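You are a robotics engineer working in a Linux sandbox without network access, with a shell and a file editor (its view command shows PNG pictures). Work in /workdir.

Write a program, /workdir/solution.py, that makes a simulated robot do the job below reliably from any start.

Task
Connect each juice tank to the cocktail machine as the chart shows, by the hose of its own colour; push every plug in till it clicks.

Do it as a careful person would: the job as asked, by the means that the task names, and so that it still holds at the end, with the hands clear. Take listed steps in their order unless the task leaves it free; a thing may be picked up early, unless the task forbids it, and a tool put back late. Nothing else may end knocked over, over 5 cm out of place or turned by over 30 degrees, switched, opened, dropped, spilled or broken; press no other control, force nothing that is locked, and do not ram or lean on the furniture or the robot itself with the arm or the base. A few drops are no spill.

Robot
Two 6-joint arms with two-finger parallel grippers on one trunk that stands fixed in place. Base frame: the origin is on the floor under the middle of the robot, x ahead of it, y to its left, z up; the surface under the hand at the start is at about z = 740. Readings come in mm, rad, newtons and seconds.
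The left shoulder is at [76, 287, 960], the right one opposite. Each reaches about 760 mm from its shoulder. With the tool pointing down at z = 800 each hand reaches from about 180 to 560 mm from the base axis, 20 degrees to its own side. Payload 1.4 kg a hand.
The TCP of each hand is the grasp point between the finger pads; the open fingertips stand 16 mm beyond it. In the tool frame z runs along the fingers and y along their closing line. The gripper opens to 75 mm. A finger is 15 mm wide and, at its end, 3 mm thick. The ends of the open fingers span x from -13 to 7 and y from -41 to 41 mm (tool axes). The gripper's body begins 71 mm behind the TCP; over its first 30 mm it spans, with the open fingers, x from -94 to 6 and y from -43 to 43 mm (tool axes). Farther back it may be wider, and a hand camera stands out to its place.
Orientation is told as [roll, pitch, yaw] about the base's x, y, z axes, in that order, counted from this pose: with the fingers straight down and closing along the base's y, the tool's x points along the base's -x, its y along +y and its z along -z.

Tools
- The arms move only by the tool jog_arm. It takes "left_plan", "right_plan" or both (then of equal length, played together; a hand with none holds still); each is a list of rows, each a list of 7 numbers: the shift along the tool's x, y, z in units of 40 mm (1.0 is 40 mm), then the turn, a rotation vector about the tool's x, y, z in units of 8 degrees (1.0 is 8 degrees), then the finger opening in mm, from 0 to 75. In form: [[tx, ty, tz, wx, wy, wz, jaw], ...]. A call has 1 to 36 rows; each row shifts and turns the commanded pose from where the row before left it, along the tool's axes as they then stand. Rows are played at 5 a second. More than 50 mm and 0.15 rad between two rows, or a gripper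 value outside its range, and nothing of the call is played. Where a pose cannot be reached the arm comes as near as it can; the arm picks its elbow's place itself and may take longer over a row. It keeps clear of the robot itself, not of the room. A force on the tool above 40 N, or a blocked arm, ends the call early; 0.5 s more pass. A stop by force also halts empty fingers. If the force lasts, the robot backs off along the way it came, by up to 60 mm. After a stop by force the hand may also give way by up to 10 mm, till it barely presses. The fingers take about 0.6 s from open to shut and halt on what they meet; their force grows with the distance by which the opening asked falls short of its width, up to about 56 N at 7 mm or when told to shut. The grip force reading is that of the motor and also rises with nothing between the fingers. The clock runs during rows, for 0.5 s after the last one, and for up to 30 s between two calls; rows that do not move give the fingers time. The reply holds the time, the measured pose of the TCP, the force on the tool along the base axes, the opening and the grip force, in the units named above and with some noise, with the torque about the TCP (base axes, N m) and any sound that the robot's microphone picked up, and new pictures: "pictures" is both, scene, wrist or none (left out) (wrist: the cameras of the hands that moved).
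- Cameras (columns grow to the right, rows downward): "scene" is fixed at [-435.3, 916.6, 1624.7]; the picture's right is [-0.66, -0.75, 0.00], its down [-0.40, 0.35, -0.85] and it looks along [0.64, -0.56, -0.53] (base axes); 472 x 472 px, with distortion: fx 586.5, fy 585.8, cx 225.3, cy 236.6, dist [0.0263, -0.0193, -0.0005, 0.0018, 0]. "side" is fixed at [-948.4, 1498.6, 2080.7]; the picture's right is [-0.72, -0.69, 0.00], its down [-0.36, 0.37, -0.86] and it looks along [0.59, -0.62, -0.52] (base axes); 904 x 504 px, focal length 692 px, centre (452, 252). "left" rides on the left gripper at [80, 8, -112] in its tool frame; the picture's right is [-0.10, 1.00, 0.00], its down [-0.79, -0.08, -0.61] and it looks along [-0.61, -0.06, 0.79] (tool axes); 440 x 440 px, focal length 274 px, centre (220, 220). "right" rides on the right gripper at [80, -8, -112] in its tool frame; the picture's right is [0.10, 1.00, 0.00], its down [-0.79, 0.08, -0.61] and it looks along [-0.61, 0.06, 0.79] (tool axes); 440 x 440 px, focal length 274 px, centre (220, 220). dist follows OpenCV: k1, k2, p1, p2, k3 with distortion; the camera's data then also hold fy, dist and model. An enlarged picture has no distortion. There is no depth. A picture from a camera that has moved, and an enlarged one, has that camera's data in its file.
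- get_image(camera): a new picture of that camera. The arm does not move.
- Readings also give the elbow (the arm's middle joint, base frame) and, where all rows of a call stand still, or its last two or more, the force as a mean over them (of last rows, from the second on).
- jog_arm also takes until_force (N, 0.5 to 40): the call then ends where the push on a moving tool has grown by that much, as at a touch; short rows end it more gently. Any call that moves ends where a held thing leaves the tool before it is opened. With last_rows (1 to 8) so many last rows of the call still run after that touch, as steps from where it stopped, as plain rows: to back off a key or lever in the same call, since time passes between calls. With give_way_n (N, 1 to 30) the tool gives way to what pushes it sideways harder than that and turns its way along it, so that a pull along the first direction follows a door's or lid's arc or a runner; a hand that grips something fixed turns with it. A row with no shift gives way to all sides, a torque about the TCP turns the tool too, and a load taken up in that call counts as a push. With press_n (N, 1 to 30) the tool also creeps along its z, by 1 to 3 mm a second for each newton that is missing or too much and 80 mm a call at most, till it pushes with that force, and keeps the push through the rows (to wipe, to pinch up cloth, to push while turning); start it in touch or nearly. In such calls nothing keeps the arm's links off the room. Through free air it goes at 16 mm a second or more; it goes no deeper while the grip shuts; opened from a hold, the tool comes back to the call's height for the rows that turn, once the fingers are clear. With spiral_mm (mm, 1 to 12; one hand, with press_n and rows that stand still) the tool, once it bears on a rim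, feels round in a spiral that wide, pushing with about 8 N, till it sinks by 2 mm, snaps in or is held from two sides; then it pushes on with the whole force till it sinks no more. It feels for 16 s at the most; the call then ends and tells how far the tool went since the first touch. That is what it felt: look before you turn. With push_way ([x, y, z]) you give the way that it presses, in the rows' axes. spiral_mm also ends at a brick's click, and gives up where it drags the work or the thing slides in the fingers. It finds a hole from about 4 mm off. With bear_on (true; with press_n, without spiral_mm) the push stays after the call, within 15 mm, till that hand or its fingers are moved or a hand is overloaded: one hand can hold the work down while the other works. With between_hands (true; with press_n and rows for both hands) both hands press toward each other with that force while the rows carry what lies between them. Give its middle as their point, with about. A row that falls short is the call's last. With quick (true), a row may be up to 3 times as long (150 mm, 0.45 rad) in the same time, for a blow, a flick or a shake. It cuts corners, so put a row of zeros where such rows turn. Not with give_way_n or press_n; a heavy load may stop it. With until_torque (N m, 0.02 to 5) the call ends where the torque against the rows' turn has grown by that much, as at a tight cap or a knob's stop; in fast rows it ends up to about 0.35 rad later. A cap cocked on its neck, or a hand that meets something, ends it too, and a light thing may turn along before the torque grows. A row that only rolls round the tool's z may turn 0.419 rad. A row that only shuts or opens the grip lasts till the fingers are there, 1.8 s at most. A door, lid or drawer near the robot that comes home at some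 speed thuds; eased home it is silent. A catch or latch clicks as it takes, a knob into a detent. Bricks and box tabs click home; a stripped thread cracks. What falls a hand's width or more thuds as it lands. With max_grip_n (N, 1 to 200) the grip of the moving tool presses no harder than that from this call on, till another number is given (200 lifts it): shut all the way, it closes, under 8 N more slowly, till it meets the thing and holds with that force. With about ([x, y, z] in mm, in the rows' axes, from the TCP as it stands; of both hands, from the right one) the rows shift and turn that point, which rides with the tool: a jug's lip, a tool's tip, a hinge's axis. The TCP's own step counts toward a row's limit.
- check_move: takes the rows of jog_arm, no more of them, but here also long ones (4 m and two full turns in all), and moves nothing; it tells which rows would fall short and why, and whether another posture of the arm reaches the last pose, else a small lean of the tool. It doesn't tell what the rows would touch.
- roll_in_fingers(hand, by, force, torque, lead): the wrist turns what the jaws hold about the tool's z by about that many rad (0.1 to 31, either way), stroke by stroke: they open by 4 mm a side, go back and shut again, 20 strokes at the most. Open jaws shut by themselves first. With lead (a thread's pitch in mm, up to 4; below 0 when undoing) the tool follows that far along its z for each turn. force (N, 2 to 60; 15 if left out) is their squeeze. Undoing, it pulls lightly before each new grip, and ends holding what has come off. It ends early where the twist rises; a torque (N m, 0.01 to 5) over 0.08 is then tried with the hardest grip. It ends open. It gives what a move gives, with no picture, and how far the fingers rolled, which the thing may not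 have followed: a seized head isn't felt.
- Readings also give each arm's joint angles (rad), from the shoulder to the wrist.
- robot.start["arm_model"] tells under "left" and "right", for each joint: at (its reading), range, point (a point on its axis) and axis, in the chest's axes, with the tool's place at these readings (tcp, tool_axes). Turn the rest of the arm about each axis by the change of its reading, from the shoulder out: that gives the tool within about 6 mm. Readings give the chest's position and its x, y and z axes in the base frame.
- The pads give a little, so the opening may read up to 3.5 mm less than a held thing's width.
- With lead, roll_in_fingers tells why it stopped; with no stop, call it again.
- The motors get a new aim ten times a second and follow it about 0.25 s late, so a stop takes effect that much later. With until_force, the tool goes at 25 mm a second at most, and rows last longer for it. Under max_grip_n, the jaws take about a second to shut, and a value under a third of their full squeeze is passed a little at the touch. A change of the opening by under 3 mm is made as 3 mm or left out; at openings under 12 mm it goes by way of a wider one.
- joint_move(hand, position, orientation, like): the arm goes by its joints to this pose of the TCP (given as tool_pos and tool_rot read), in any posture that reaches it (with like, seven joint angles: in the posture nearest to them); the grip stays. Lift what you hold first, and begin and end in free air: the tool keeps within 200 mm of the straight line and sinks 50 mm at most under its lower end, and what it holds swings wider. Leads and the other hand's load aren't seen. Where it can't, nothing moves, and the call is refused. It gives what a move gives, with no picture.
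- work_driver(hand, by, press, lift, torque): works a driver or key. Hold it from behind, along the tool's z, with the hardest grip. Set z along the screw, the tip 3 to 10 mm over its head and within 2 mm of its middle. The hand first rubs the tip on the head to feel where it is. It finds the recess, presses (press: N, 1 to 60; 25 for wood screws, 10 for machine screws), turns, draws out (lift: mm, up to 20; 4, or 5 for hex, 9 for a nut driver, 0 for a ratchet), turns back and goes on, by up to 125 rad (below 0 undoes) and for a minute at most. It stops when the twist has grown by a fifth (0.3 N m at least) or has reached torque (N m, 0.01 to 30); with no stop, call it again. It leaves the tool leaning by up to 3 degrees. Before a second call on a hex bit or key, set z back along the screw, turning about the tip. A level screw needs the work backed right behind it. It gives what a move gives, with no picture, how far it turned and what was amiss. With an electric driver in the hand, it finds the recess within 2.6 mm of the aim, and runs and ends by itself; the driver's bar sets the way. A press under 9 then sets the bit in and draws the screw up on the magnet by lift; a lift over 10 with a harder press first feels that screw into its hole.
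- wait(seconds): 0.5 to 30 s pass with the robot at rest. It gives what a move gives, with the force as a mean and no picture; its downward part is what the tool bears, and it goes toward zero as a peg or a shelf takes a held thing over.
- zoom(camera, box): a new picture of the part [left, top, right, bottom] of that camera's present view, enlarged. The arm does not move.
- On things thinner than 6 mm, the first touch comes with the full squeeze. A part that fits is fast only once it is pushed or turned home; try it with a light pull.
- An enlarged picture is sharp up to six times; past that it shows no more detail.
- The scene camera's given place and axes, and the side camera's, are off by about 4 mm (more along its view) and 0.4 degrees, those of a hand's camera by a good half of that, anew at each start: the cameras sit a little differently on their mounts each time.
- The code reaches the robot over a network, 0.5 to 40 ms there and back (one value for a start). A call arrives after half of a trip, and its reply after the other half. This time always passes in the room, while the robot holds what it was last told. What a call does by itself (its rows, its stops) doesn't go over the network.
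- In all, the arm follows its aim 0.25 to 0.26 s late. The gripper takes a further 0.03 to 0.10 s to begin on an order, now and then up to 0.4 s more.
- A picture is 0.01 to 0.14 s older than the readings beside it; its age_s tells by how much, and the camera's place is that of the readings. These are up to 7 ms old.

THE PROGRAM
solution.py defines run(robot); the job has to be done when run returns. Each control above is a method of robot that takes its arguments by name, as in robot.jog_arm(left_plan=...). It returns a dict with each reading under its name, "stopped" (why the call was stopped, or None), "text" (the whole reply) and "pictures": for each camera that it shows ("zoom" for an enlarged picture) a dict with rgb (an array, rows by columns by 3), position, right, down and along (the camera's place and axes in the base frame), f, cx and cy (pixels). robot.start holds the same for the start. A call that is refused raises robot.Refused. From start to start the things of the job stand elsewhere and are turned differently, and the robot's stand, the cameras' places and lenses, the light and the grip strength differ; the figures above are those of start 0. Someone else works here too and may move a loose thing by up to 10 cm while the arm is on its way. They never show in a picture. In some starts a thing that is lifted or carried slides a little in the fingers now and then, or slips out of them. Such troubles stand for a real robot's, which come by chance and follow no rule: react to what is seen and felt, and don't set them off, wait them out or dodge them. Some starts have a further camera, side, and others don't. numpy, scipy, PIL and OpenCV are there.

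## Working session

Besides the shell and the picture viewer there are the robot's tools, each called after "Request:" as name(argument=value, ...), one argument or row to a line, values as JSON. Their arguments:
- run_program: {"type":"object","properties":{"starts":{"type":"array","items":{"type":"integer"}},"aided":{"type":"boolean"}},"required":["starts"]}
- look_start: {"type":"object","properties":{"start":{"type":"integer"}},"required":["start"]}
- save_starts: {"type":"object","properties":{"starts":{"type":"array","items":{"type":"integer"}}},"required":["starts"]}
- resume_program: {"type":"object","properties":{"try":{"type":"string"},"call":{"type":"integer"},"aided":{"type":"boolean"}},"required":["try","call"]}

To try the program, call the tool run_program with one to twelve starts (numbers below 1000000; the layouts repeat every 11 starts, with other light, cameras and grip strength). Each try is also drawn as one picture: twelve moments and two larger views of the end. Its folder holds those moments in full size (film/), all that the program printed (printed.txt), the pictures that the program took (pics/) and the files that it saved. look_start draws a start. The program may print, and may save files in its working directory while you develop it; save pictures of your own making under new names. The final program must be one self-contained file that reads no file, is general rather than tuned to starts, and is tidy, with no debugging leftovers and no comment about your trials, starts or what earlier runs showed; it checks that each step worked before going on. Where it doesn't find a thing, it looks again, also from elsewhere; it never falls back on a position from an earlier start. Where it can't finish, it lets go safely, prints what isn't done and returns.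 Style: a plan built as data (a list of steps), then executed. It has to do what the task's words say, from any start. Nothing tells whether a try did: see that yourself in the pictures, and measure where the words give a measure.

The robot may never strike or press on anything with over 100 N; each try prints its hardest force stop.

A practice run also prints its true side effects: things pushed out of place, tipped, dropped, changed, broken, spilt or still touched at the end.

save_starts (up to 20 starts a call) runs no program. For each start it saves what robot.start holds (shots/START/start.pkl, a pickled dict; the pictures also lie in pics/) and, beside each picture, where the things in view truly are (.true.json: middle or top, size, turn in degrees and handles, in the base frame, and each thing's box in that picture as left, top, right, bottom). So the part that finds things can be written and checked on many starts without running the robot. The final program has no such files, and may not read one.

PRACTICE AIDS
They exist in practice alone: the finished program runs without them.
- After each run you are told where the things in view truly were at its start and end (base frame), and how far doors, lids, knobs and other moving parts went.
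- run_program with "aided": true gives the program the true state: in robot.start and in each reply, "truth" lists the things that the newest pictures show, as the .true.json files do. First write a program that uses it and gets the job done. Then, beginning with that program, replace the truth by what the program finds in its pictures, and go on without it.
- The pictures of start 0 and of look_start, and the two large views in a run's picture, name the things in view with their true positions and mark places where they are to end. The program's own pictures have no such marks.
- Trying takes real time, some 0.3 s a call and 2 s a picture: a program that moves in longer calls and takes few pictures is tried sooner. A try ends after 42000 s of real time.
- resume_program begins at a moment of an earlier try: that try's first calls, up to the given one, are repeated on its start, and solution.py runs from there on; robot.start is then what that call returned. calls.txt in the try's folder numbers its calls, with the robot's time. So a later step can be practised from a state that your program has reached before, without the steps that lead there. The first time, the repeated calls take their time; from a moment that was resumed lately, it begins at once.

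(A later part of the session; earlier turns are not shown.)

```bash
cd /workdir && cat src/01_head.py src/dbg.py src/07*.py
```

```text
"""Connect each juice tank to the cocktail machine as the chart shows.

All places are told in the machine's frame, in mm: its origin lies on the table under the middle
of the row of ports, x points into the machine, y to the left, z up. Each arm learns how its
readings relate to that frame by watching the machine's front with its hand camera.
"""
from collections import namedtuple
from contextlib import contextmanager, suppress
from itertools import product

import cv2
import numpy as np
from scipy.optimize import linear_sum_assignment
from scipy.spatial.transform import Rotation

# The machine. Sockets 0-2 and 9-11 are the tanks', 3-8 are the ports 1 to 6.
SOCKET_Y = np.array([350, 270, 190, 112.5, 67.5, 22.5, -22.5, -67.5, -112.5, -190, -270, -350])
SOCKET_Z = 40.0
SOCKETS = np.c_[np.zeros(12), SOCKET_Y, np.full(12, SOCKET_Z)]
IS_PORT = np.abs(SOCKET_Y) < 150
RING_RADIUS = np.where(IS_PORT, 11.0, 12.2)
PANEL_TOP, PANEL_BOTTOM, PANEL_HALF = 76.4, 6.4, 138.2
HUES = {"green": 96, "red": 357, "orange": 25, "yellow": 51, "blue": 218, "purple": 270}

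# A plug. Its frame lies in the middle of its coloured body, with x toward the nose.
BODY_RADIUS, WAIST_RADIUS, BODY_HALF, NOSE_END, CRIMP_END = 8.5, 7.6, 14.0, 28.0, -24.0

# The hand, in the tool's frame.
FINGERTIP = np.array([6.0, 2.6, 16.0])  # the corner nearest the table; y counts from the pad
HAND_CORNERS = np.array([(x, sign * y, z) for sign in (1, -1) for x, y, z in
                         [(-13, 18, 16), (-94, 43, -71), (-94, 60, -101), (6, 60, -71)]])
PITCH = 46.0  # tilt of the fingers at which the hand clears the tanks and its camera the table
PINCH = np.array([0.0, 0.0, 12.0])  # where the pads hold a plug
TOOL_DOWN = np.diag([-1.0, 1.0, -1.0])
OPEN, WIDE = 27.0, 75.0

# The arm's six moving joints.
JOINTS = [0, 1, 3, 4, 5, 6]
FRICTION = np.array([0.010, 0.013, 0.018, 0.019, 0.015, 0.012])  # rad by which each one trails
STIFFNESS = np.array([80, 80, 80, 10, 10, 10]) * 1000.0  # N mm per rad
MOST_LEAD = 0.46  # rad; a joint that trails much more than this counts as blocked

# Poses of the left hand as (position, yaw, pitch); the right hand's are their mirror images.
PARKED = ((-150, 340, 240), 0, 20)
LEARNING_POSES = [((-130, 150, 210), 0, 42), ((-150, 120, 170), 0, 0), ((-110, 300, 150), -10, 25),
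                  ((-120, 200, 100), -30, 45), ((-140, 330, 140), 0, 0), ((-160, 230, 180), 0, 0)]
CHART_POSES = [((-60, 330, 380), 5, 58), ((-90, 290, 400), 10, 55), ((-90, 250, 400), -12, 55),
               ((-90, 400, 400), 20, 50)]

# Handling.
SEARCH = [(0, 0), (60, 0), (0, -140), (0, 140), (70, -140), (70, 140), (30, -280), (30, 280)]  # back, aside
BY_BODY = [(-2.5, PITCH), (-2.5, 25.0), (-2.5, 0.0)]  # where along a plug to pinch, at what pitch
BY_HOSE = [(-45.0, PITCH), (-45.0, 0.0)]
SURE = 0.6  # from here on a sighting counts as a plug
NEAREST, ROOM = 30.0, 40.0  # the least and the ample distance from a loose plug to the next hose
LANE = 75.0  # the width that a loose hose takes up
TRAIL = 130.0  # how far apart a springy hose lets its plugs lie
FARTHEST = 480.0  # how far from the middle plugs may be laid
CARRY_HEIGHT = 75.0
SEEKING = np.array([(0, 0), (0, 1.4), (1.6, 0.4), (-1.6, 0.4), (0, -1.6)])  # off the socket in y and z
PUSHES = [  # the gap aimed at, the force forward and down (N), the joints' greatest lead (rad)
    (6, 8, 0, MOST_LEAD), (1, 15, 1, MOST_LEAD), (1, 26, 3, MOST_LEAD), (1, 36, 5, 0.7), (1, 42, 8, 0.8)]

Plug = namedtuple("Plug", "colour pose sure view")  # a sighting; sure goes from 0 to 1
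Grip = namedtuple("Grip", "along pitch back swing jaw")  # back and swing: the hand's yaw off the plug's


class Trouble(Exception):
    """A step did not work."""


import pickle, time, os
LOG=[]; T0=time.time()
import builtins,sys
_F=[]
def print(*a):
    if not _F: return builtins.print(*a)
    builtins.print(*a,file=_F[0],flush=True)
    if str(a[0]).startswith(('Not done','FAILED')): builtins.print(*a)
np.set_printoptions(suppress=True,linewidth=170,precision=2)
class Abort(Exception): pass
MAXCALLS=1000
def note(tag,arm=None,**kw):
    if arm is not None and arm.robot._n>MAXCALLS: raise Abort
    d=dict(tag=tag,wall=time.time()-T0,**kw)
    if arm is not None:
        d.update(side=arm.side,reply={k:v for k,v in arm.reply.items() if k!='pictures'},aim=arm.aim.copy(),pose=arm.pose,joints=arm.joints,jaw=arm.jaw,learned=arm.kinematics.learned.copy(),eye=arm.kinematics.eye(),n=getattr(arm.robot,'_n',None))
    if 'view' in d:
        v=d.pop('view'); d['cam']=v.pose.copy(); d['white']=v.white; d['located']=getattr(v,'located',None); d['surprise']=getattr(v,'surprise',None)
        if not hasattr(v,'marks'): v.marks=[]
        d['_view']=v; d['hidden']=np.packbits(v.hidden>0)
    if 'picture' in d:
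        d['picture']=dict(d['picture']); d['picture']['jpg']=cv2.imencode('.jpg',np.ascontiguousarray(d['picture'].pop('rgb')[...,::-1]),[cv2.IMWRITE_JPEG_QUALITY,96,cv2.IMWRITE_JPEG_SAMPLING_FACTOR,cv2.IMWRITE_JPEG_SAMPLING_FACTOR_444])[1]
    LOG.append(d)
    for e in [e for e in LOG if '_view' in e][:-6]: e['marks']=e.pop('_view').marks
def dump():
    for e in LOG:
        if '_view' in e: e['marks']=e.pop('_view').marks
    pickle.dump(LOG,open('log.pkl','wb'))
def run(robot):
    LOG.append(dict(tag='start',start=robot.start)); _F.append(open('dbg.txt','w'))
    try: main(robot)
    except Abort: builtins.print('ABORTED at call',robot._n)
    finally: dump(); print('wall',round(time.time()-T0))
def show(tag,a,*extra):
    p=a.pose; r=a.reply
    print(tag,'n%d'%a.robot._n,p[:3,3].round(1),'p%.0f'%np.degrees(np.arctan2(np.hypot(p[0,2],p[1,2]),-p[2,2])),'F',a.force.round(0),'o',a.reading('opening'),*[e.round(1) if hasattr(e,'round') else e for e in extra])
# ---------------------------------------------------------------- the arms

def find_fingertip(brightness, expected):
    """The pixel of a finger's dark point against the table, near the expected one, or None."""
    steps = np.arange(-24, 24.1, 0.5)
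    pixels = expected + np.stack(np.meshgrid(steps, steps), -1)
    patch = sample(brightness, pixels)
    table, finger = np.median(patch[:16]), np.percentile(patch[-16:], 20)
    labels = cv2.connectedComponents((patch < (table + finger) / 2).astype(np.uint8))[1]
    foot = labels[-16:].ravel()
    dark = labels == np.bincount(foot, foot > 0).argmax()
    top = dark.any(1).argmax()
    if finger > 0.75 * table or not 2 < top < 74 or not 18 < dark[top + 20].sum() < 36:
        return None
    return pixels[top, 0] + [np.nonzero(dark[top:top + 3])[1].mean() / 2, -0.25]


def clears_machine(pose):
    """Whether the hand is clear of the machine and the tanks in this pose."""
    x, y, z = carry(pose, HAND_CORNERS).T
    return ((x < -2) | (z > np.where(np.abs(y) < 140, 90, 175))).all()


class Kinematics:
    """Where the tool and the camera are for given joint readings, learned from pictures.

    What is learned: the robot's stand (0-5), the joints' offsets (6-11), their sag (12-15) and
    the camera's turn on its mount (16-18).
    """

    def __init__(self, start, side):
        model, chest = start["arm_model"][side], np.array(start["chest position"])
        self.rest = np.array(model["at"])[JOINTS]
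        self.limits = np.array(model["range"])[JOINTS]
        self.axes = unit(np.array(model["axis"])[JOINTS])
        self.points = np.array(model["point"])[JOINTS] + chest
        self.tool = frame(model["tcp"] + chest,
                          Rotation.from_matrix(np.array(model["tool_axes"]).T).as_matrix())
        picture = start["pictures"][side]
        axes = np.array([picture[key] for key in ("right", "down", "along")]).T
        camera = frame(picture["position"], Rotation.from_matrix(axes).as_matrix())
        self.mount = self.given_mount = np.linalg.inv(self.tool) @ camera
        self.forget()

    def forget(self):
        self.learned = np.zeros(19)
        self.doubt = np.diag(np.r_[30, 45, 3, np.radians([0.3, 0.3, 4] + [2.0] * 5 + [3.0]),
                                   0.01, 0.01, 0.01, 0.01, np.radians([0.4] * 3)] ** 2)
        self.local = np.eye(4)

    def chain(self, joints):
        """The tool's pose as the robot reads it, and the joints' axes and points."""
        link, axes, points = np.eye(4), [], []
        for axis, point, angle in zip(self.axes, self.points, joints - self.rest):
            axes.append(link[:3, :3] @ axis)
            points.append(carry(link, point))
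            rotation = turn(axis * angle)
            link = link @ frame(point - rotation @ point, rotation)
        return link @ self.tool, np.array(axes), np.array(points)

    def modelled(self, joints, learned):
        tool, axes, points = self.chain(joints)
        weight = np.cross(carry(tool, (-40, 0, -120)) - points, (0, 0, -1)) / 250
        sag = np.r_[0, learned[12:16], 0] * (weight * axes).sum(1)
        machine = frame((470, 0, 740)) @ twist(learned[:6])
        return np.linalg.inv(machine) @ self.chain(joints + learned[6:12] + sag)[0]

    def pose(self, joints):
        return self.local @ self.modelled(joints, self.learned)

    def camera(self, joints, learned):
        return self.modelled(joints, learned) @ self.mount @ frame(axes=turn(learned[16:]))

    def eye(self):
        """The camera's frame in the tool's."""
        return self.mount @ frame(axes=turn(self.learned[16:]))

    def find_mount(self, views, opening):
        """Learns where the camera sits, from the open fingers' tips in pictures of the table."""
        tips = (FINGERTIP + [0, opening / 2, 0]) * [[1, 1, 1], [1, -1, 1]]
        tips, view = carry(np.linalg.inv(self.given_mount), tips), views[0]
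        stack = np.sort([view.grey + view.chroma for view in views], axis=0)
        for brightness in stack[[-2, -1, len(stack) // 2]]:
            seen = [find_fingertip(brightness, pixel) for pixel in view.pixels(tips)]
            if any(pixel is None for pixel in seen):
                continue
            gaps, jacobian = slopes(lambda x: (view.pixels(tips - x) - seen).ravel(), np.zeros(3))
            error = -np.linalg.lstsq(jacobian, gaps, rcond=None)[0]
            print("  mount", error, gaps + jacobian @ error)  # DBG
            if np.abs(gaps + jacobian @ error).max() < 1.0 and np.abs(error).max() < 14:
                self.mount = self.given_mount @ frame(error)
                return True
        return False

    def correct(self, view, joints):
        """Finds the pose of a new picture and learns from it; tells whether that worked."""
        view.pose = guess = self.camera(joints, self.learned)
        jacobian = slopes(lambda p: between(guess, self.camera(joints, p)), self.learned)[1]
        slack = spread(1.0, 0.25)
        information = locate(view, jacobian @ self.doubt @ jacobian.T + slack)
        if information is None:
            view.pose = self.local @ guess
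            return False
        noise = slack + np.linalg.inv(information + np.linalg.inv(spread(100, 30)))
        learned = self.learned
        for _ in range(2):
            gap, jacobian = slopes(lambda p: between(view.pose, self.camera(joints, p)), learned)
            gain = self.doubt @ jacobian.T @ np.linalg.inv(jacobian @ self.doubt @ jacobian.T + noise)
            learned = self.learned - gain @ (gap + jacobian @ (self.learned - learned))
        self.learned, self.doubt = learned, self.doubt - gain @ jacobian @ self.doubt
        self.local = view.pose @ np.linalg.inv(self.camera(joints, learned))
        view.surprise = between(guess, view.pose)  # DBG
        return True

    def joints_at(self, tool, joints):
        """The joint angles, close to these, that belong to a pose as the robot reads it."""
        for _ in range(4):
            joints = joints + np.linalg.solve(self.jacobian(joints), between(self.chain(joints)[0], tool))
        return joints

    def solve(self, target, joints):
        """The readings at which the tool has the target pose, or None if out of reach."""
        scale = np.r_[1, 1, 1, 200, 200, 200]
        for _ in range(40):
            gap = between(self.pose(joints), target) * scale
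            if np.abs(gap).max() < 0.02:
                inside = (joints > self.limits[:, 0] + 0.04) & (joints < self.limits[:, 1] - 0.04)
                return joints if inside.all() else None
            jacobian = self.jacobian(joints) * scale[:, None]
            step = np.linalg.solve(jacobian.T @ jacobian + np.eye(6), jacobian.T @ gap)
            joints = joints + step * min(1, 0.3 / np.abs(step).max())
        return None

    def jacobian(self, joints):
        """The tool's twist, in its own axes, for each joint's turn."""
        tool, axes, points = self.chain(joints)
        return np.c_[np.cross(axes, tool[:3, 3] - points) @ tool[:3, :3], axes @ tool[:3, :3]].T


class Arm:
    """One arm with its gripper and its camera."""

    def __init__(self, robot, side):
        self.robot, self.side, self.sign = robot, side, 1 if side == "left" else -1
        self.kinematics = Kinematics(robot.start, side)
        self.take(robot.start)
        self.aim = self.tool  # the commanded pose, in the robot's own terms
        self.lead = np.zeros(6)  # by how much each joint is commanded beyond its goal
        self.jaw = WIDE
        self.offsets = [np.array([0.0, 0.6])]  # where, in y and z, seated plugs seemed off their sockets

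    def reading(self, name):
        return self.reply[f"{self.side}_{name}"]

    def take(self, reply):
        """Notes the readings of a reply; the tool's pose is told more finely than the joints."""
        self.reply = reply
        axes = Rotation.from_euler("xyz", self.reading("tool_rot")).as_matrix() @ TOOL_DOWN
        self.tool = frame(self.reading("tool_pos"), axes)
        rough = np.array(self.reading("joint angles"))[JOINTS]
        self.joints = self.kinematics.joints_at(self.tool, rough)

    @property
    def pose(self):
        return self.kinematics.pose(self.joints)

    @property
    def force(self):
        """The force on the tool."""
        return np.array(self.reply.get(f"{self.side}_mean force", self.reading("contact_force")))

    def mirrored(self, position, yaw, pitch):
        """This hand's version of a pose that is told for the left one."""
        return hand_pose(np.multiply(position, (1, self.sign, 1)), self.sign * yaw, pitch)

    def joints_for(self, pose, near=None):
        joints = self.kinematics.solve(pose, self.joints if near is None else near)
        if joints is None:
            raise Trouble(f"the {self.side} arm can't reach {pose[:3, 3].round()}")
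        return joints

    def path_through(self, poses):
        path = [self.joints]
        for pose in poses:
            path.append(self.joints_for(pose, path[-1]))
        return path

    def rows_for(self, path, step):
        """Rows that lead the commanded pose through these joint angles in straight lines."""
        rows, here = [], self.aim
        for joints, stride in zip(path, np.broadcast_to(step, len(path))):
            aim = self.kinematics.chain(joints)[0]
            whole = between(here, aim)
            count = int(max(np.linalg.norm(whole[:3]), 330 * np.linalg.norm(whole[3:])) / stride) + 1
            poses = [here @ twist(whole * i / count) for i in range(count + 1)]
            for part in map(between, poses, poses[1:]):
                rows.append([*part[:3] / 40, *np.degrees(part[3:]) / 8, self.jaw])
            here = aim
        return np.array(rows).tolist()

    def still(self, count):
        return [[0, 0, 0, 0, 0, 0, self.jaw]] * count

    def play(self, rows):
        self.take(self.robot.jog_arm(**{f"{self.side}_plan": rows}))
        note("jog", self, rows=rows)  # DBG

    def steer(self, path, step, rest=1):
        """Plays the commanded pose through these joint angles; tells whether nothing stopped it."""
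        rows = self.rows_for(path, step) + self.still(rest)
        self.aim = self.kinematics.chain(path[-1])[0]
        self.heard = ""
        for first in range(0, len(rows), 36):
            self.play(rows[first:first + 36])
            self.heard += str(self.reply.get("heard", ""))
            if self.reply["stopped"] or "out of reach" in self.reply["text"]:
                print("   STOP", self.reply["stopped"], self.reply["text"].split("\n")[-1])  # DBG
                self.relax()
                return False
        return True

    def relax(self):
        """Makes the pose at which the arm stands its commanded pose."""
        self.aim = self.tool
        with suppress(self.robot.Refused):
            self.take(self.robot.joint_move(hand=self.side, position=self.reading("tool_pos"),
                                            orientation=self.reading("tool_rot"),
                                            like=self.reading("joint angles")))
        note("relax", self)  # DBG

    def reaches(self, *poses):
        """Whether the arm could go through these poses, clear of the machine and of itself."""
        try:
            rows = self.rows_for(self.path_through(poses)[1:], 150)
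        except Trouble:
            return False
        return all(map(clears_machine, poses)) and "every row is in reach" in \
            self.robot.check_move(**{f"{self.side}_plan": rows})["text"]

    def move(self, *poses, step=30.0):
        """Goes through the poses, aiming beyond each by what the joints trail."""
        path = np.array(self.path_through(poses))
        leads = FRICTION * np.clip(np.diff(path, axis=0) / 0.005, -1, 1)
        self.lead = leads[-1]
        if not self.steer(path[1:] + leads, step, 2):
            raise Trouble(f"the {self.side} arm was stopped on its way")

    def glide(self, pose, run_up, point, tolerance):
        """Brings a point of the tool exactly to its place in a pose.

        The joints stick in small steps, but a longer stroke ends alike each time: so the stroke
        from run_up away is repeated, each time aimed off by what the last one missed.
        """
        _, far, goal = self.path_through([shifted(pose, *run_up), pose])
        slack = FRICTION * np.sign(goal - far)
        self.lead = slack.copy()
        for gain in (0.75, 0.5, 0.4, 0.3, 0.3, 0.3, 0.3, 0.3):
            if not self.steer([far - slack, far + self.lead, goal + self.lead], [20, 20, 5]):
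                raise Trouble(f"the {self.side} arm was stopped near its goal")
            miss = carry(self.pose, point) - carry(pose, point)
            note("miss", miss=miss)  # DBG
            if (np.abs(miss) < tolerance).all() or np.linalg.norm(miss) > 15:
                break
            self.lead += self.joints_for(shifted(pose, *-gain * miss), goal) - goal
        if np.abs(miss).max() > 5:
            raise Trouble(f"the {self.side} hand is held off its goal by {miss.round()} mm")

    def go_on(self, pose, step):
        """Continues the last stroke to this pose."""
        if not self.steer([self.joints_for(pose) + self.lead], step):
            raise Trouble(f"the {self.side} arm was stopped at {self.pose[:3, 3].round()}")

    def push(self, pose, point, force, most):
        """In this pose, presses a point of the tool on with a force, by loading each soft joint."""
        own = pose[:3, :3].T @ force
        torques = self.kinematics.jacobian(self.joints).T @ np.r_[own, np.cross(point, own)]
        goal, load = self.joints_for(pose) + self.lead, torques / STIFFNESS
        while np.abs(goal + load - self.joints).max() > most and np.abs(load).max() > 0.01:
            load *= 0.99
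        return self.steer([goal + load], 25 if most <= MOST_LEAD else 45, 3)

    def set_jaw(self, width):
        self.jaw = float(width)
        self.play(self.still(3))

    def grasp(self, hand, held, grip):
        """Comes down to a pose and shuts the fingers; returns the plug's frame in the tool's."""
        self.jaw = grip.jaw
        self.glide(shifted(hand, z=22), 9 * hand[:3, 1] + [0, 0, 18], PINCH, (2.0, 1.5, 2.0))
        self.go_on(hand, 6)
        show("  down", self, between(hand, self.pose)[:3], self.pose[2, 3] - hand[2, 3])  # DBG
        high = self.pose[2, 3] - hand[2, 3]
        if high > 1.5 and self.force[2] < 5:
            self.go_on(shifted(hand, z=-min(high, 4)), 6)
            show("  lower", self, between(hand, self.pose)[:3], self.pose[2, 3] - hand[2, 3])  # DBG
        if self.force[2] > 7:
            self.relax()
        held = np.linalg.inv(self.pose) @ hand @ held
        held[1, 3] = 0.0
        shut, least, most = (0, 14, 17.5) if grip.along > -BODY_HALF else (3, 3.5, 12)
        self.set_jaw(shut)
        show("  shut", self)  # DBG
        if not least < self.reading("opening") < most:
            raise Trouble("the fingers didn't close on the plug")
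        return held

    def lift(self, held, height):
        """Draws a held plug off the machine, and up to this height if it is lower."""
        x, _, z = (self.pose @ held)[:3, 3]
        back, up = min(0, -50 - x), max(height - z, 5)
        self.move(shifted(self.pose, back / 2, 0, min(up, 10)), shifted(self.pose, back, 0, up), step=15)
        show("  lifted", self)  # DBG

    def lay(self, held, goal):
        """Carries a held plug level to a place on the table, and lets go of it there."""
        down = goal @ np.linalg.inv(upright(held))
        self.move(shifted(down, z=self.pose[2, 3] - down[2, 3]), shifted(down, z=2), step=12)
        show("  laid", self)  # DBG
        self.let_go()

    def rise(self, height=110.0):
        """Draws the empty hand up: a little backward at first, or else as it can."""
        for back, aside in [(15, 0), (0, 0), (-10, 40)]:
            pose = self.pose
            if pose[2, 3] > height - 15:
                return
            first = shifted(pose, *-back * pose[:2, 2], 28)
            with suppress(Trouble):
                self.move(*[first] * (not aside),
                          shifted(first, 0, self.sign * aside, height - first[2, 3]), step=20)

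    def let_go(self):
        self.set_jaw(max(self.jaw, OPEN))
        self.rise()

    def photograph(self):
        """A picture of the hand camera at rest, with the fingers marked in it."""
        self.take(self.robot.wait(seconds=0.5))
        picture = self.robot.get_image(camera=self.side)["pictures"][self.side]
        view = View(picture, pose=self.pose @ self.kinematics.eye())
        self.hide_fingers(view)
        note("look", self, view=view, picture=picture)  # DBG
        return view

    def look(self, hidden=()):
        """A picture whose pose is corrected by the machine's front, where that shows.

        Plugs with the frames in hidden may stand between the camera and the machine.
        """
        view = self.photograph()
        for plug in hidden:
            view.hide(carry(np.linalg.inv(view.pose) @ plug, PLUG_HULL))
        view.located = self.kinematics.correct(view, self.joints)
        LOG[-1].update(cam=view.pose, located=view.located, pose=self.pose)  # DBG
        return view

    def zoom(self, view, point, times):
        """An enlarged picture round a point, from the pose of the view just taken."""
        half = view.size / times / 2
        middle = np.clip(view.project(point) + 0.5, half, view.size - half)
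        box = np.r_[middle - half, middle + half].round().astype(int).tolist()
        picture = self.robot.zoom(camera=self.side, box=box)["pictures"]["zoom"]
        close = View(picture, view.white, view.pose)
        self.hide_fingers(close)
        note("zoom", self, view=close, picture=picture)  # DBG
        return close

    def hide_fingers(self, view):
        inverse, gap = np.linalg.inv(self.kinematics.eye()), self.reading("opening") / 2
        for sign in (1, -1):
            corners = [(x, sign * (gap + y), z) for x, y, z in
                       [(-12, -0.3, 16), (7, 0.5, 16.5), (7, 4.5, 16.5), (10, -0.3, -5),
                        (10, -0.3, -71), (10, 27, -71), (-50, -0.3, -71), (-50, 27, -71)]]
            view.hide(carry(inverse, corners))
        view.hide(carry(inverse, [(x, y, z) for x in (10, -90) for y in (-60, 60)
                                  for z in (-62, -100)]))
```

```bash
cd /workdir && sed -i 's/^MAXCALLS=1000/MAXCALLS=1200/' src/dbg.py && ./build.sh && python3 -c "import ast;ast.parse(open('solution.py').read())" && cat dev/k.sh dev/s.sh dev/lv.py dev/multi.py && cat src/05_plugs.py
```

```text
#!/bin/bash
# key lines only: k.sh RUN_START from to width
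f=/workdir/runs/${1/_/_start}/dbg.txt
grep -n "" $f | sed -n "${2:-1},${3:-9999}p" | grep "STEP conn\|Trying\|shift\|held\|FAILED\|STOP.*force\|hover\|gap" | sed "s/[(),']//g; s/  */ /g; s/\[ /[/g; s/ \]/]/g; s/ True.*//; s/Trying again/!!/; s/connect //" | cut -c1-${4:-100}
#!/bin/bash
# compact view of a dbg.txt: s.sh file from to
sed -n "${2:-1},${3:-9999}p" $1 | grep -v "^  shut\|^  touch\|^  aimed\|^  push 8\|^  push 15\|^  tanks\|^  chart" | sed "s/[(),']//g; s/  */ /g; s/\[ /[/g; s/ \]/]/g; s/ 1\.0\b/ ./g" | cut -c1-${4:-150}
import sys,pickle,glob,cv2,numpy as np
sys.path.insert(0,'/workdir/dev')
from mont import mont
def load(run):
    d=sorted(glob.glob(f'/workdir/runs/{run}*' if '_' not in run else f'/workdir/runs/{run.replace("_","_start")}'))[-1]; L=pickle.load(open(d+'/log.pkl','rb'))
    for i,e in enumerate(L):
        e['i']=i
        if 'jpg' in e.get('picture',{}): e['picture']['rgb']=cv2.imdecode(e['picture'].pop('jpg'),1)[...,::-1].copy()
    return L
def draw(e,scale=1,marks=True):
    im=e['picture']['rgb'][...,::-1].copy(); im=cv2.resize(im,None,fx=scale,fy=scale,interpolation=cv2.INTER_CUBIC)
    if marks:
        if 'hidden' in e and marks>1:
            h=np.unpackbits(e['hidden']).reshape(e['picture']['rgb'].shape[:2]); h=cv2.resize(h,im.shape[1::-1],interpolation=0)
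            cv2.drawContours(im,cv2.findContours(h,1,1)[0],-1,(255,0,255),1)
        for px,ok in e.get('marks',[]):
            for (x,y),o in zip(px,ok): cv2.circle(im,(int((x+.5)*scale*16-8),int((y+.5)*scale*16-8)),12,(255,255,0) if o else (255,0,255),-1,cv2.LINE_AA,4)
    im=im[::-1,::-1].copy(); cv2.putText(im,f"{e.get('i','')} {e['tag']} n{e.get('n')}",(3,14),0,.5,(0,255,255),1)
    return im
if __name__=='__main__':
    L=load(sys.argv[1])
    for i,e in enumerate(L): e['i']=i
    P=[e for e in L if 'picture' in e]
    cols,size,marks=map(int,sys.argv[2:5])
    sel=eval(sys.argv[5]) if len(sys.argv)>5 else P
    if isinstance(sel[0],int): sel=[L[i] for i in sel]
    mont([draw(e,size/440,marks) for e in sel],'/workdir/tmp/a.png',cols,size)
# multi.py RUN "starts" cols size "regex of STEP line" [offset]: the first picture(s) after a STEP line
import sys,re
sys.path.insert(0,'/workdir/dev')
from lv import *
run,starts,cols,size,pat=sys.argv[1],eval(sys.argv[2]),int(sys.argv[3]),int(sys.argv[4]),sys.argv[5]
offs=eval(sys.argv[6]) if len(sys.argv)>6 else [0]
ims=[]
for s in starts:
    t=open(f'/workdir/runs/{run}_start{s}/dbg.txt').read()
    m=re.search(pat+r'.*call (\d+)',t)
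    if not m: continue
    P=[e for e in load(f'{run}_{s}') if e['tag']=='look' and e['n']>int(m[1])]
    for o in offs:
        im=draw(P[o],size/440,0); cv2.putText(im,f's{s}',(3,34),0,.6,(0,255,255),2); ims.append(im)
mont(ims,'/workdir/tmp/a.png',cols,size)
# ---------------------------------------------------------------- plugs

AHEAD = np.array([1.0, 0.0, 0.0])
NOSE = NOSE_END * AHEAD
PLUG_HULL = np.vstack([along * AHEAD + radius * circle(12) for along, radius in
                       [(BODY_HALF, 9.7), (-BODY_HALF, 9.7), (-40, 5)]])


def plug_outline(colour, wanted):
    """The outline of a plug's coloured body: its "flanks" and its "front" and "rear" rims."""

    def outline(eye):
        distance = max(np.hypot(eye[1], eye[2]), 1e-3)
        near = eye * [0, 1, 1] / distance
        aside = np.cross(AHEAD, near)
        parts = []
        stations = [(s, 8.35) for s in (11.5, 9, -9.5, -12)] + [(s, 7.5) for s in (5, 2, -1, -4)]
        for along, radius in stations if "flanks" in wanted and distance > 30 else []:
            lean = radius / distance
            for sign in (1, -1):
                out = near * lean + sign * aside * np.sqrt(1 - lean ** 2)
                parts.append((along * AHEAD + radius * out, AHEAD, out))
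        for end in [end for end, name in [(1, "front"), (-1, "rear")] if name in wanted]:
            facing = eye[0] * end > BODY_HALF
            steep = distance > 0.8 * abs(eye[0])
            angles = ([-72, -60, 60, 72] if steep else [-75, -60, -45, -30, 30, 45, 60, 75]) \
                if facing else np.linspace(-56, 56, 9)
            for angle in np.radians(angles):
                out = (-near if facing else near) * np.cos(angle) + aside * np.sin(angle)
                parts.append((end * BODY_HALF * AHEAD + 8.05 * out, np.cross(AHEAD, out), end * AHEAD))
        return (*map(np.array, zip(*parts)), np.full(len(parts), colour))

    return outline


def plug_pose(base, x):
    """A plug's frame, shifted by x[:3] and swung about its own y and z by x[3:]."""
    return base @ twist(np.r_[x[:3], 0, x[3:]])


def plug_marks(view, middles, directions, along, across, toward):
    """The pixels of marks on plugs: along the axis, across it and toward the camera, in mm."""
    sight = view.pose[:3, 3] - middles
    aside = unit(np.cross(directions, sight))
    near = np.cross(aside, directions)
    grid = np.array([(a, b, toward) for a in along for b in across])
    axes = np.stack([directions, aside, near], -2)
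    return view.project(middles[..., None, :] + grid @ axes)


def plug_likeness(view, colour, middles, directions):
    """How well the colour fills the bodies of plugs that lie so, and how well it ends there."""
    mask = view.mask(colour).astype(np.float32)

    def share(*marks):
        return sample(mask, plug_marks(view, middles, directions, *marks)).mean(-1)

    body = share(np.linspace(-12, 12, 9), (-6, -3, 0, 3, 6), 0)
    flanks = share(np.linspace(-11, 11, 6), (-10.5, 10.5), 0)
    ends = share((20, 23, 26), (-2, 2), 4) + share((-17, -20, -23), (-3, 0, 3), 5.5)
    return body - 0.25 * flanks - 0.25 * ends


def nose_evidence(view, colour, pose):
    """Above zero if the plug points the way its frame does: nose ahead, hose behind."""
    mask, evidence = view.mask(colour).astype(np.float32), 0.0
    for sign in (1, -1):
        def marks(*where):
            return plug_marks(view, pose[:3, 3], sign * pose[:3, 0], *where)

        shaft = sample(view.grey, marks(np.arange(17, 28, 0.5), (-1.5, 0, 1.5), 3.8)).reshape(-1, 3).mean(1)
        ring = max(min(shaft[:i].max(), shaft[i:].max()) - shaft[i] for i in range(7, 16))
        hose = sample(mask, marks((-27, -29, -31, -33), np.arange(-4, 5), 2)).reshape(4, -1).max(1).mean()
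        evidence += sign * (min(2 * ring, 1.0) + 0.8 * hose)
    return evidence


def fit_plug(view, colour, guesses, doubt, reaches, wanted=("flanks", "front", "rear")):
    """The pose of a plug near the first guess, or else another, and the share of its outline that fits."""
    inverse = np.linalg.inv(view.pose)
    covariance = np.diag(np.r_[doubt[:3], np.radians(doubt[3:])] ** 2)
    results = []
    for guess in guesses:
        x, _, shown, fits = fit_outline(view, lambda x: inverse @ plug_pose(guess, x),
                                        plug_outline(colour, wanted), covariance, reaches)
        share = fits.sum() / max(shown.sum(), 0.7 * len(shown), 7.5 * len(wanted))
        results.append((share - 0.15 * bool(results), plug_pose(guess, x), share))
        if results[0][0] > 0.75:
            break
    return max(results, key=lambda result: result[0])[1:]


def find_plugs(view, colour):
    """The plugs of a colour, taken to lie on the table."""
    mask = (view.mask(colour) & (view.hidden < 0.5)).astype(np.uint8)
    mask = cv2.morphologyEx(mask, cv2.MORPH_CLOSE, np.ones((3, 3)))
    thickness = cv2.distanceTransform(mask, cv2.DIST_L2, 5)
    pixels = np.argwhere(thickness > 2.5)[:, ::-1].astype(float)
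    if not len(pixels):
        return []
    places = view.at_height(pixels, BODY_RADIUS)
    scale = view.f / np.maximum((places - view.pose[:3, 3]) @ view.pose[:3, 2], 1)
    width = sample(thickness, pixels) / scale
    places = places[(width > 5.2) & (width < 16) & (places[:, 0] < -8) & (places[:, 0] > -300)
                    & (np.abs(places[:, 1]) < 600) & (scale > 0.55)]
    if not len(places):
        return []
    places = np.unique((places / [1.5, 1.5, 0.5]).round(), axis=0) * [1.5, 1.5, 0.5]
    yaws = np.arange(0, 360, 8)
    directions = np.array([heading(yaw)[:, 0] for yaw in yaws])
    middles, directions = np.broadcast_arrays(places[:, None], directions[None])
    scores = plug_likeness(view, colour, middles, directions)
    plugs = []
    while scores.max() > 0.6 and len(plugs) < 6:
        i, j = np.unravel_index(scores.argmax(), scores.shape)
        reach = 3.0 * view.f / np.linalg.norm(places[i] - view.pose[:3, 3])
        pose, fit = fit_plug(view, colour, [frame(places[i], heading(yaws[j]))], (4, 4, 1.0, 3, 12),
                             (max(reach, 3), max(reach / 2, 2.5), 2))
        evidence = nose_evidence(view, colour, pose)
        if evidence < 0:
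            pose = pose @ frame(axes=heading(180))
        scores[np.linalg.norm(places - places[i], axis=1) < 9] = 0
        if fit > 0.5 and all(np.linalg.norm(pose[:3, 3] - other.pose[:3, 3]) > 13 for other in plugs):
            plugs.append(Plug(colour, pose, fit * min(1.0, 0.5 + abs(evidence)), view))
            scores[np.linalg.norm(places - pose[:3, 3], axis=1) < 12] = 0
    return plugs
```

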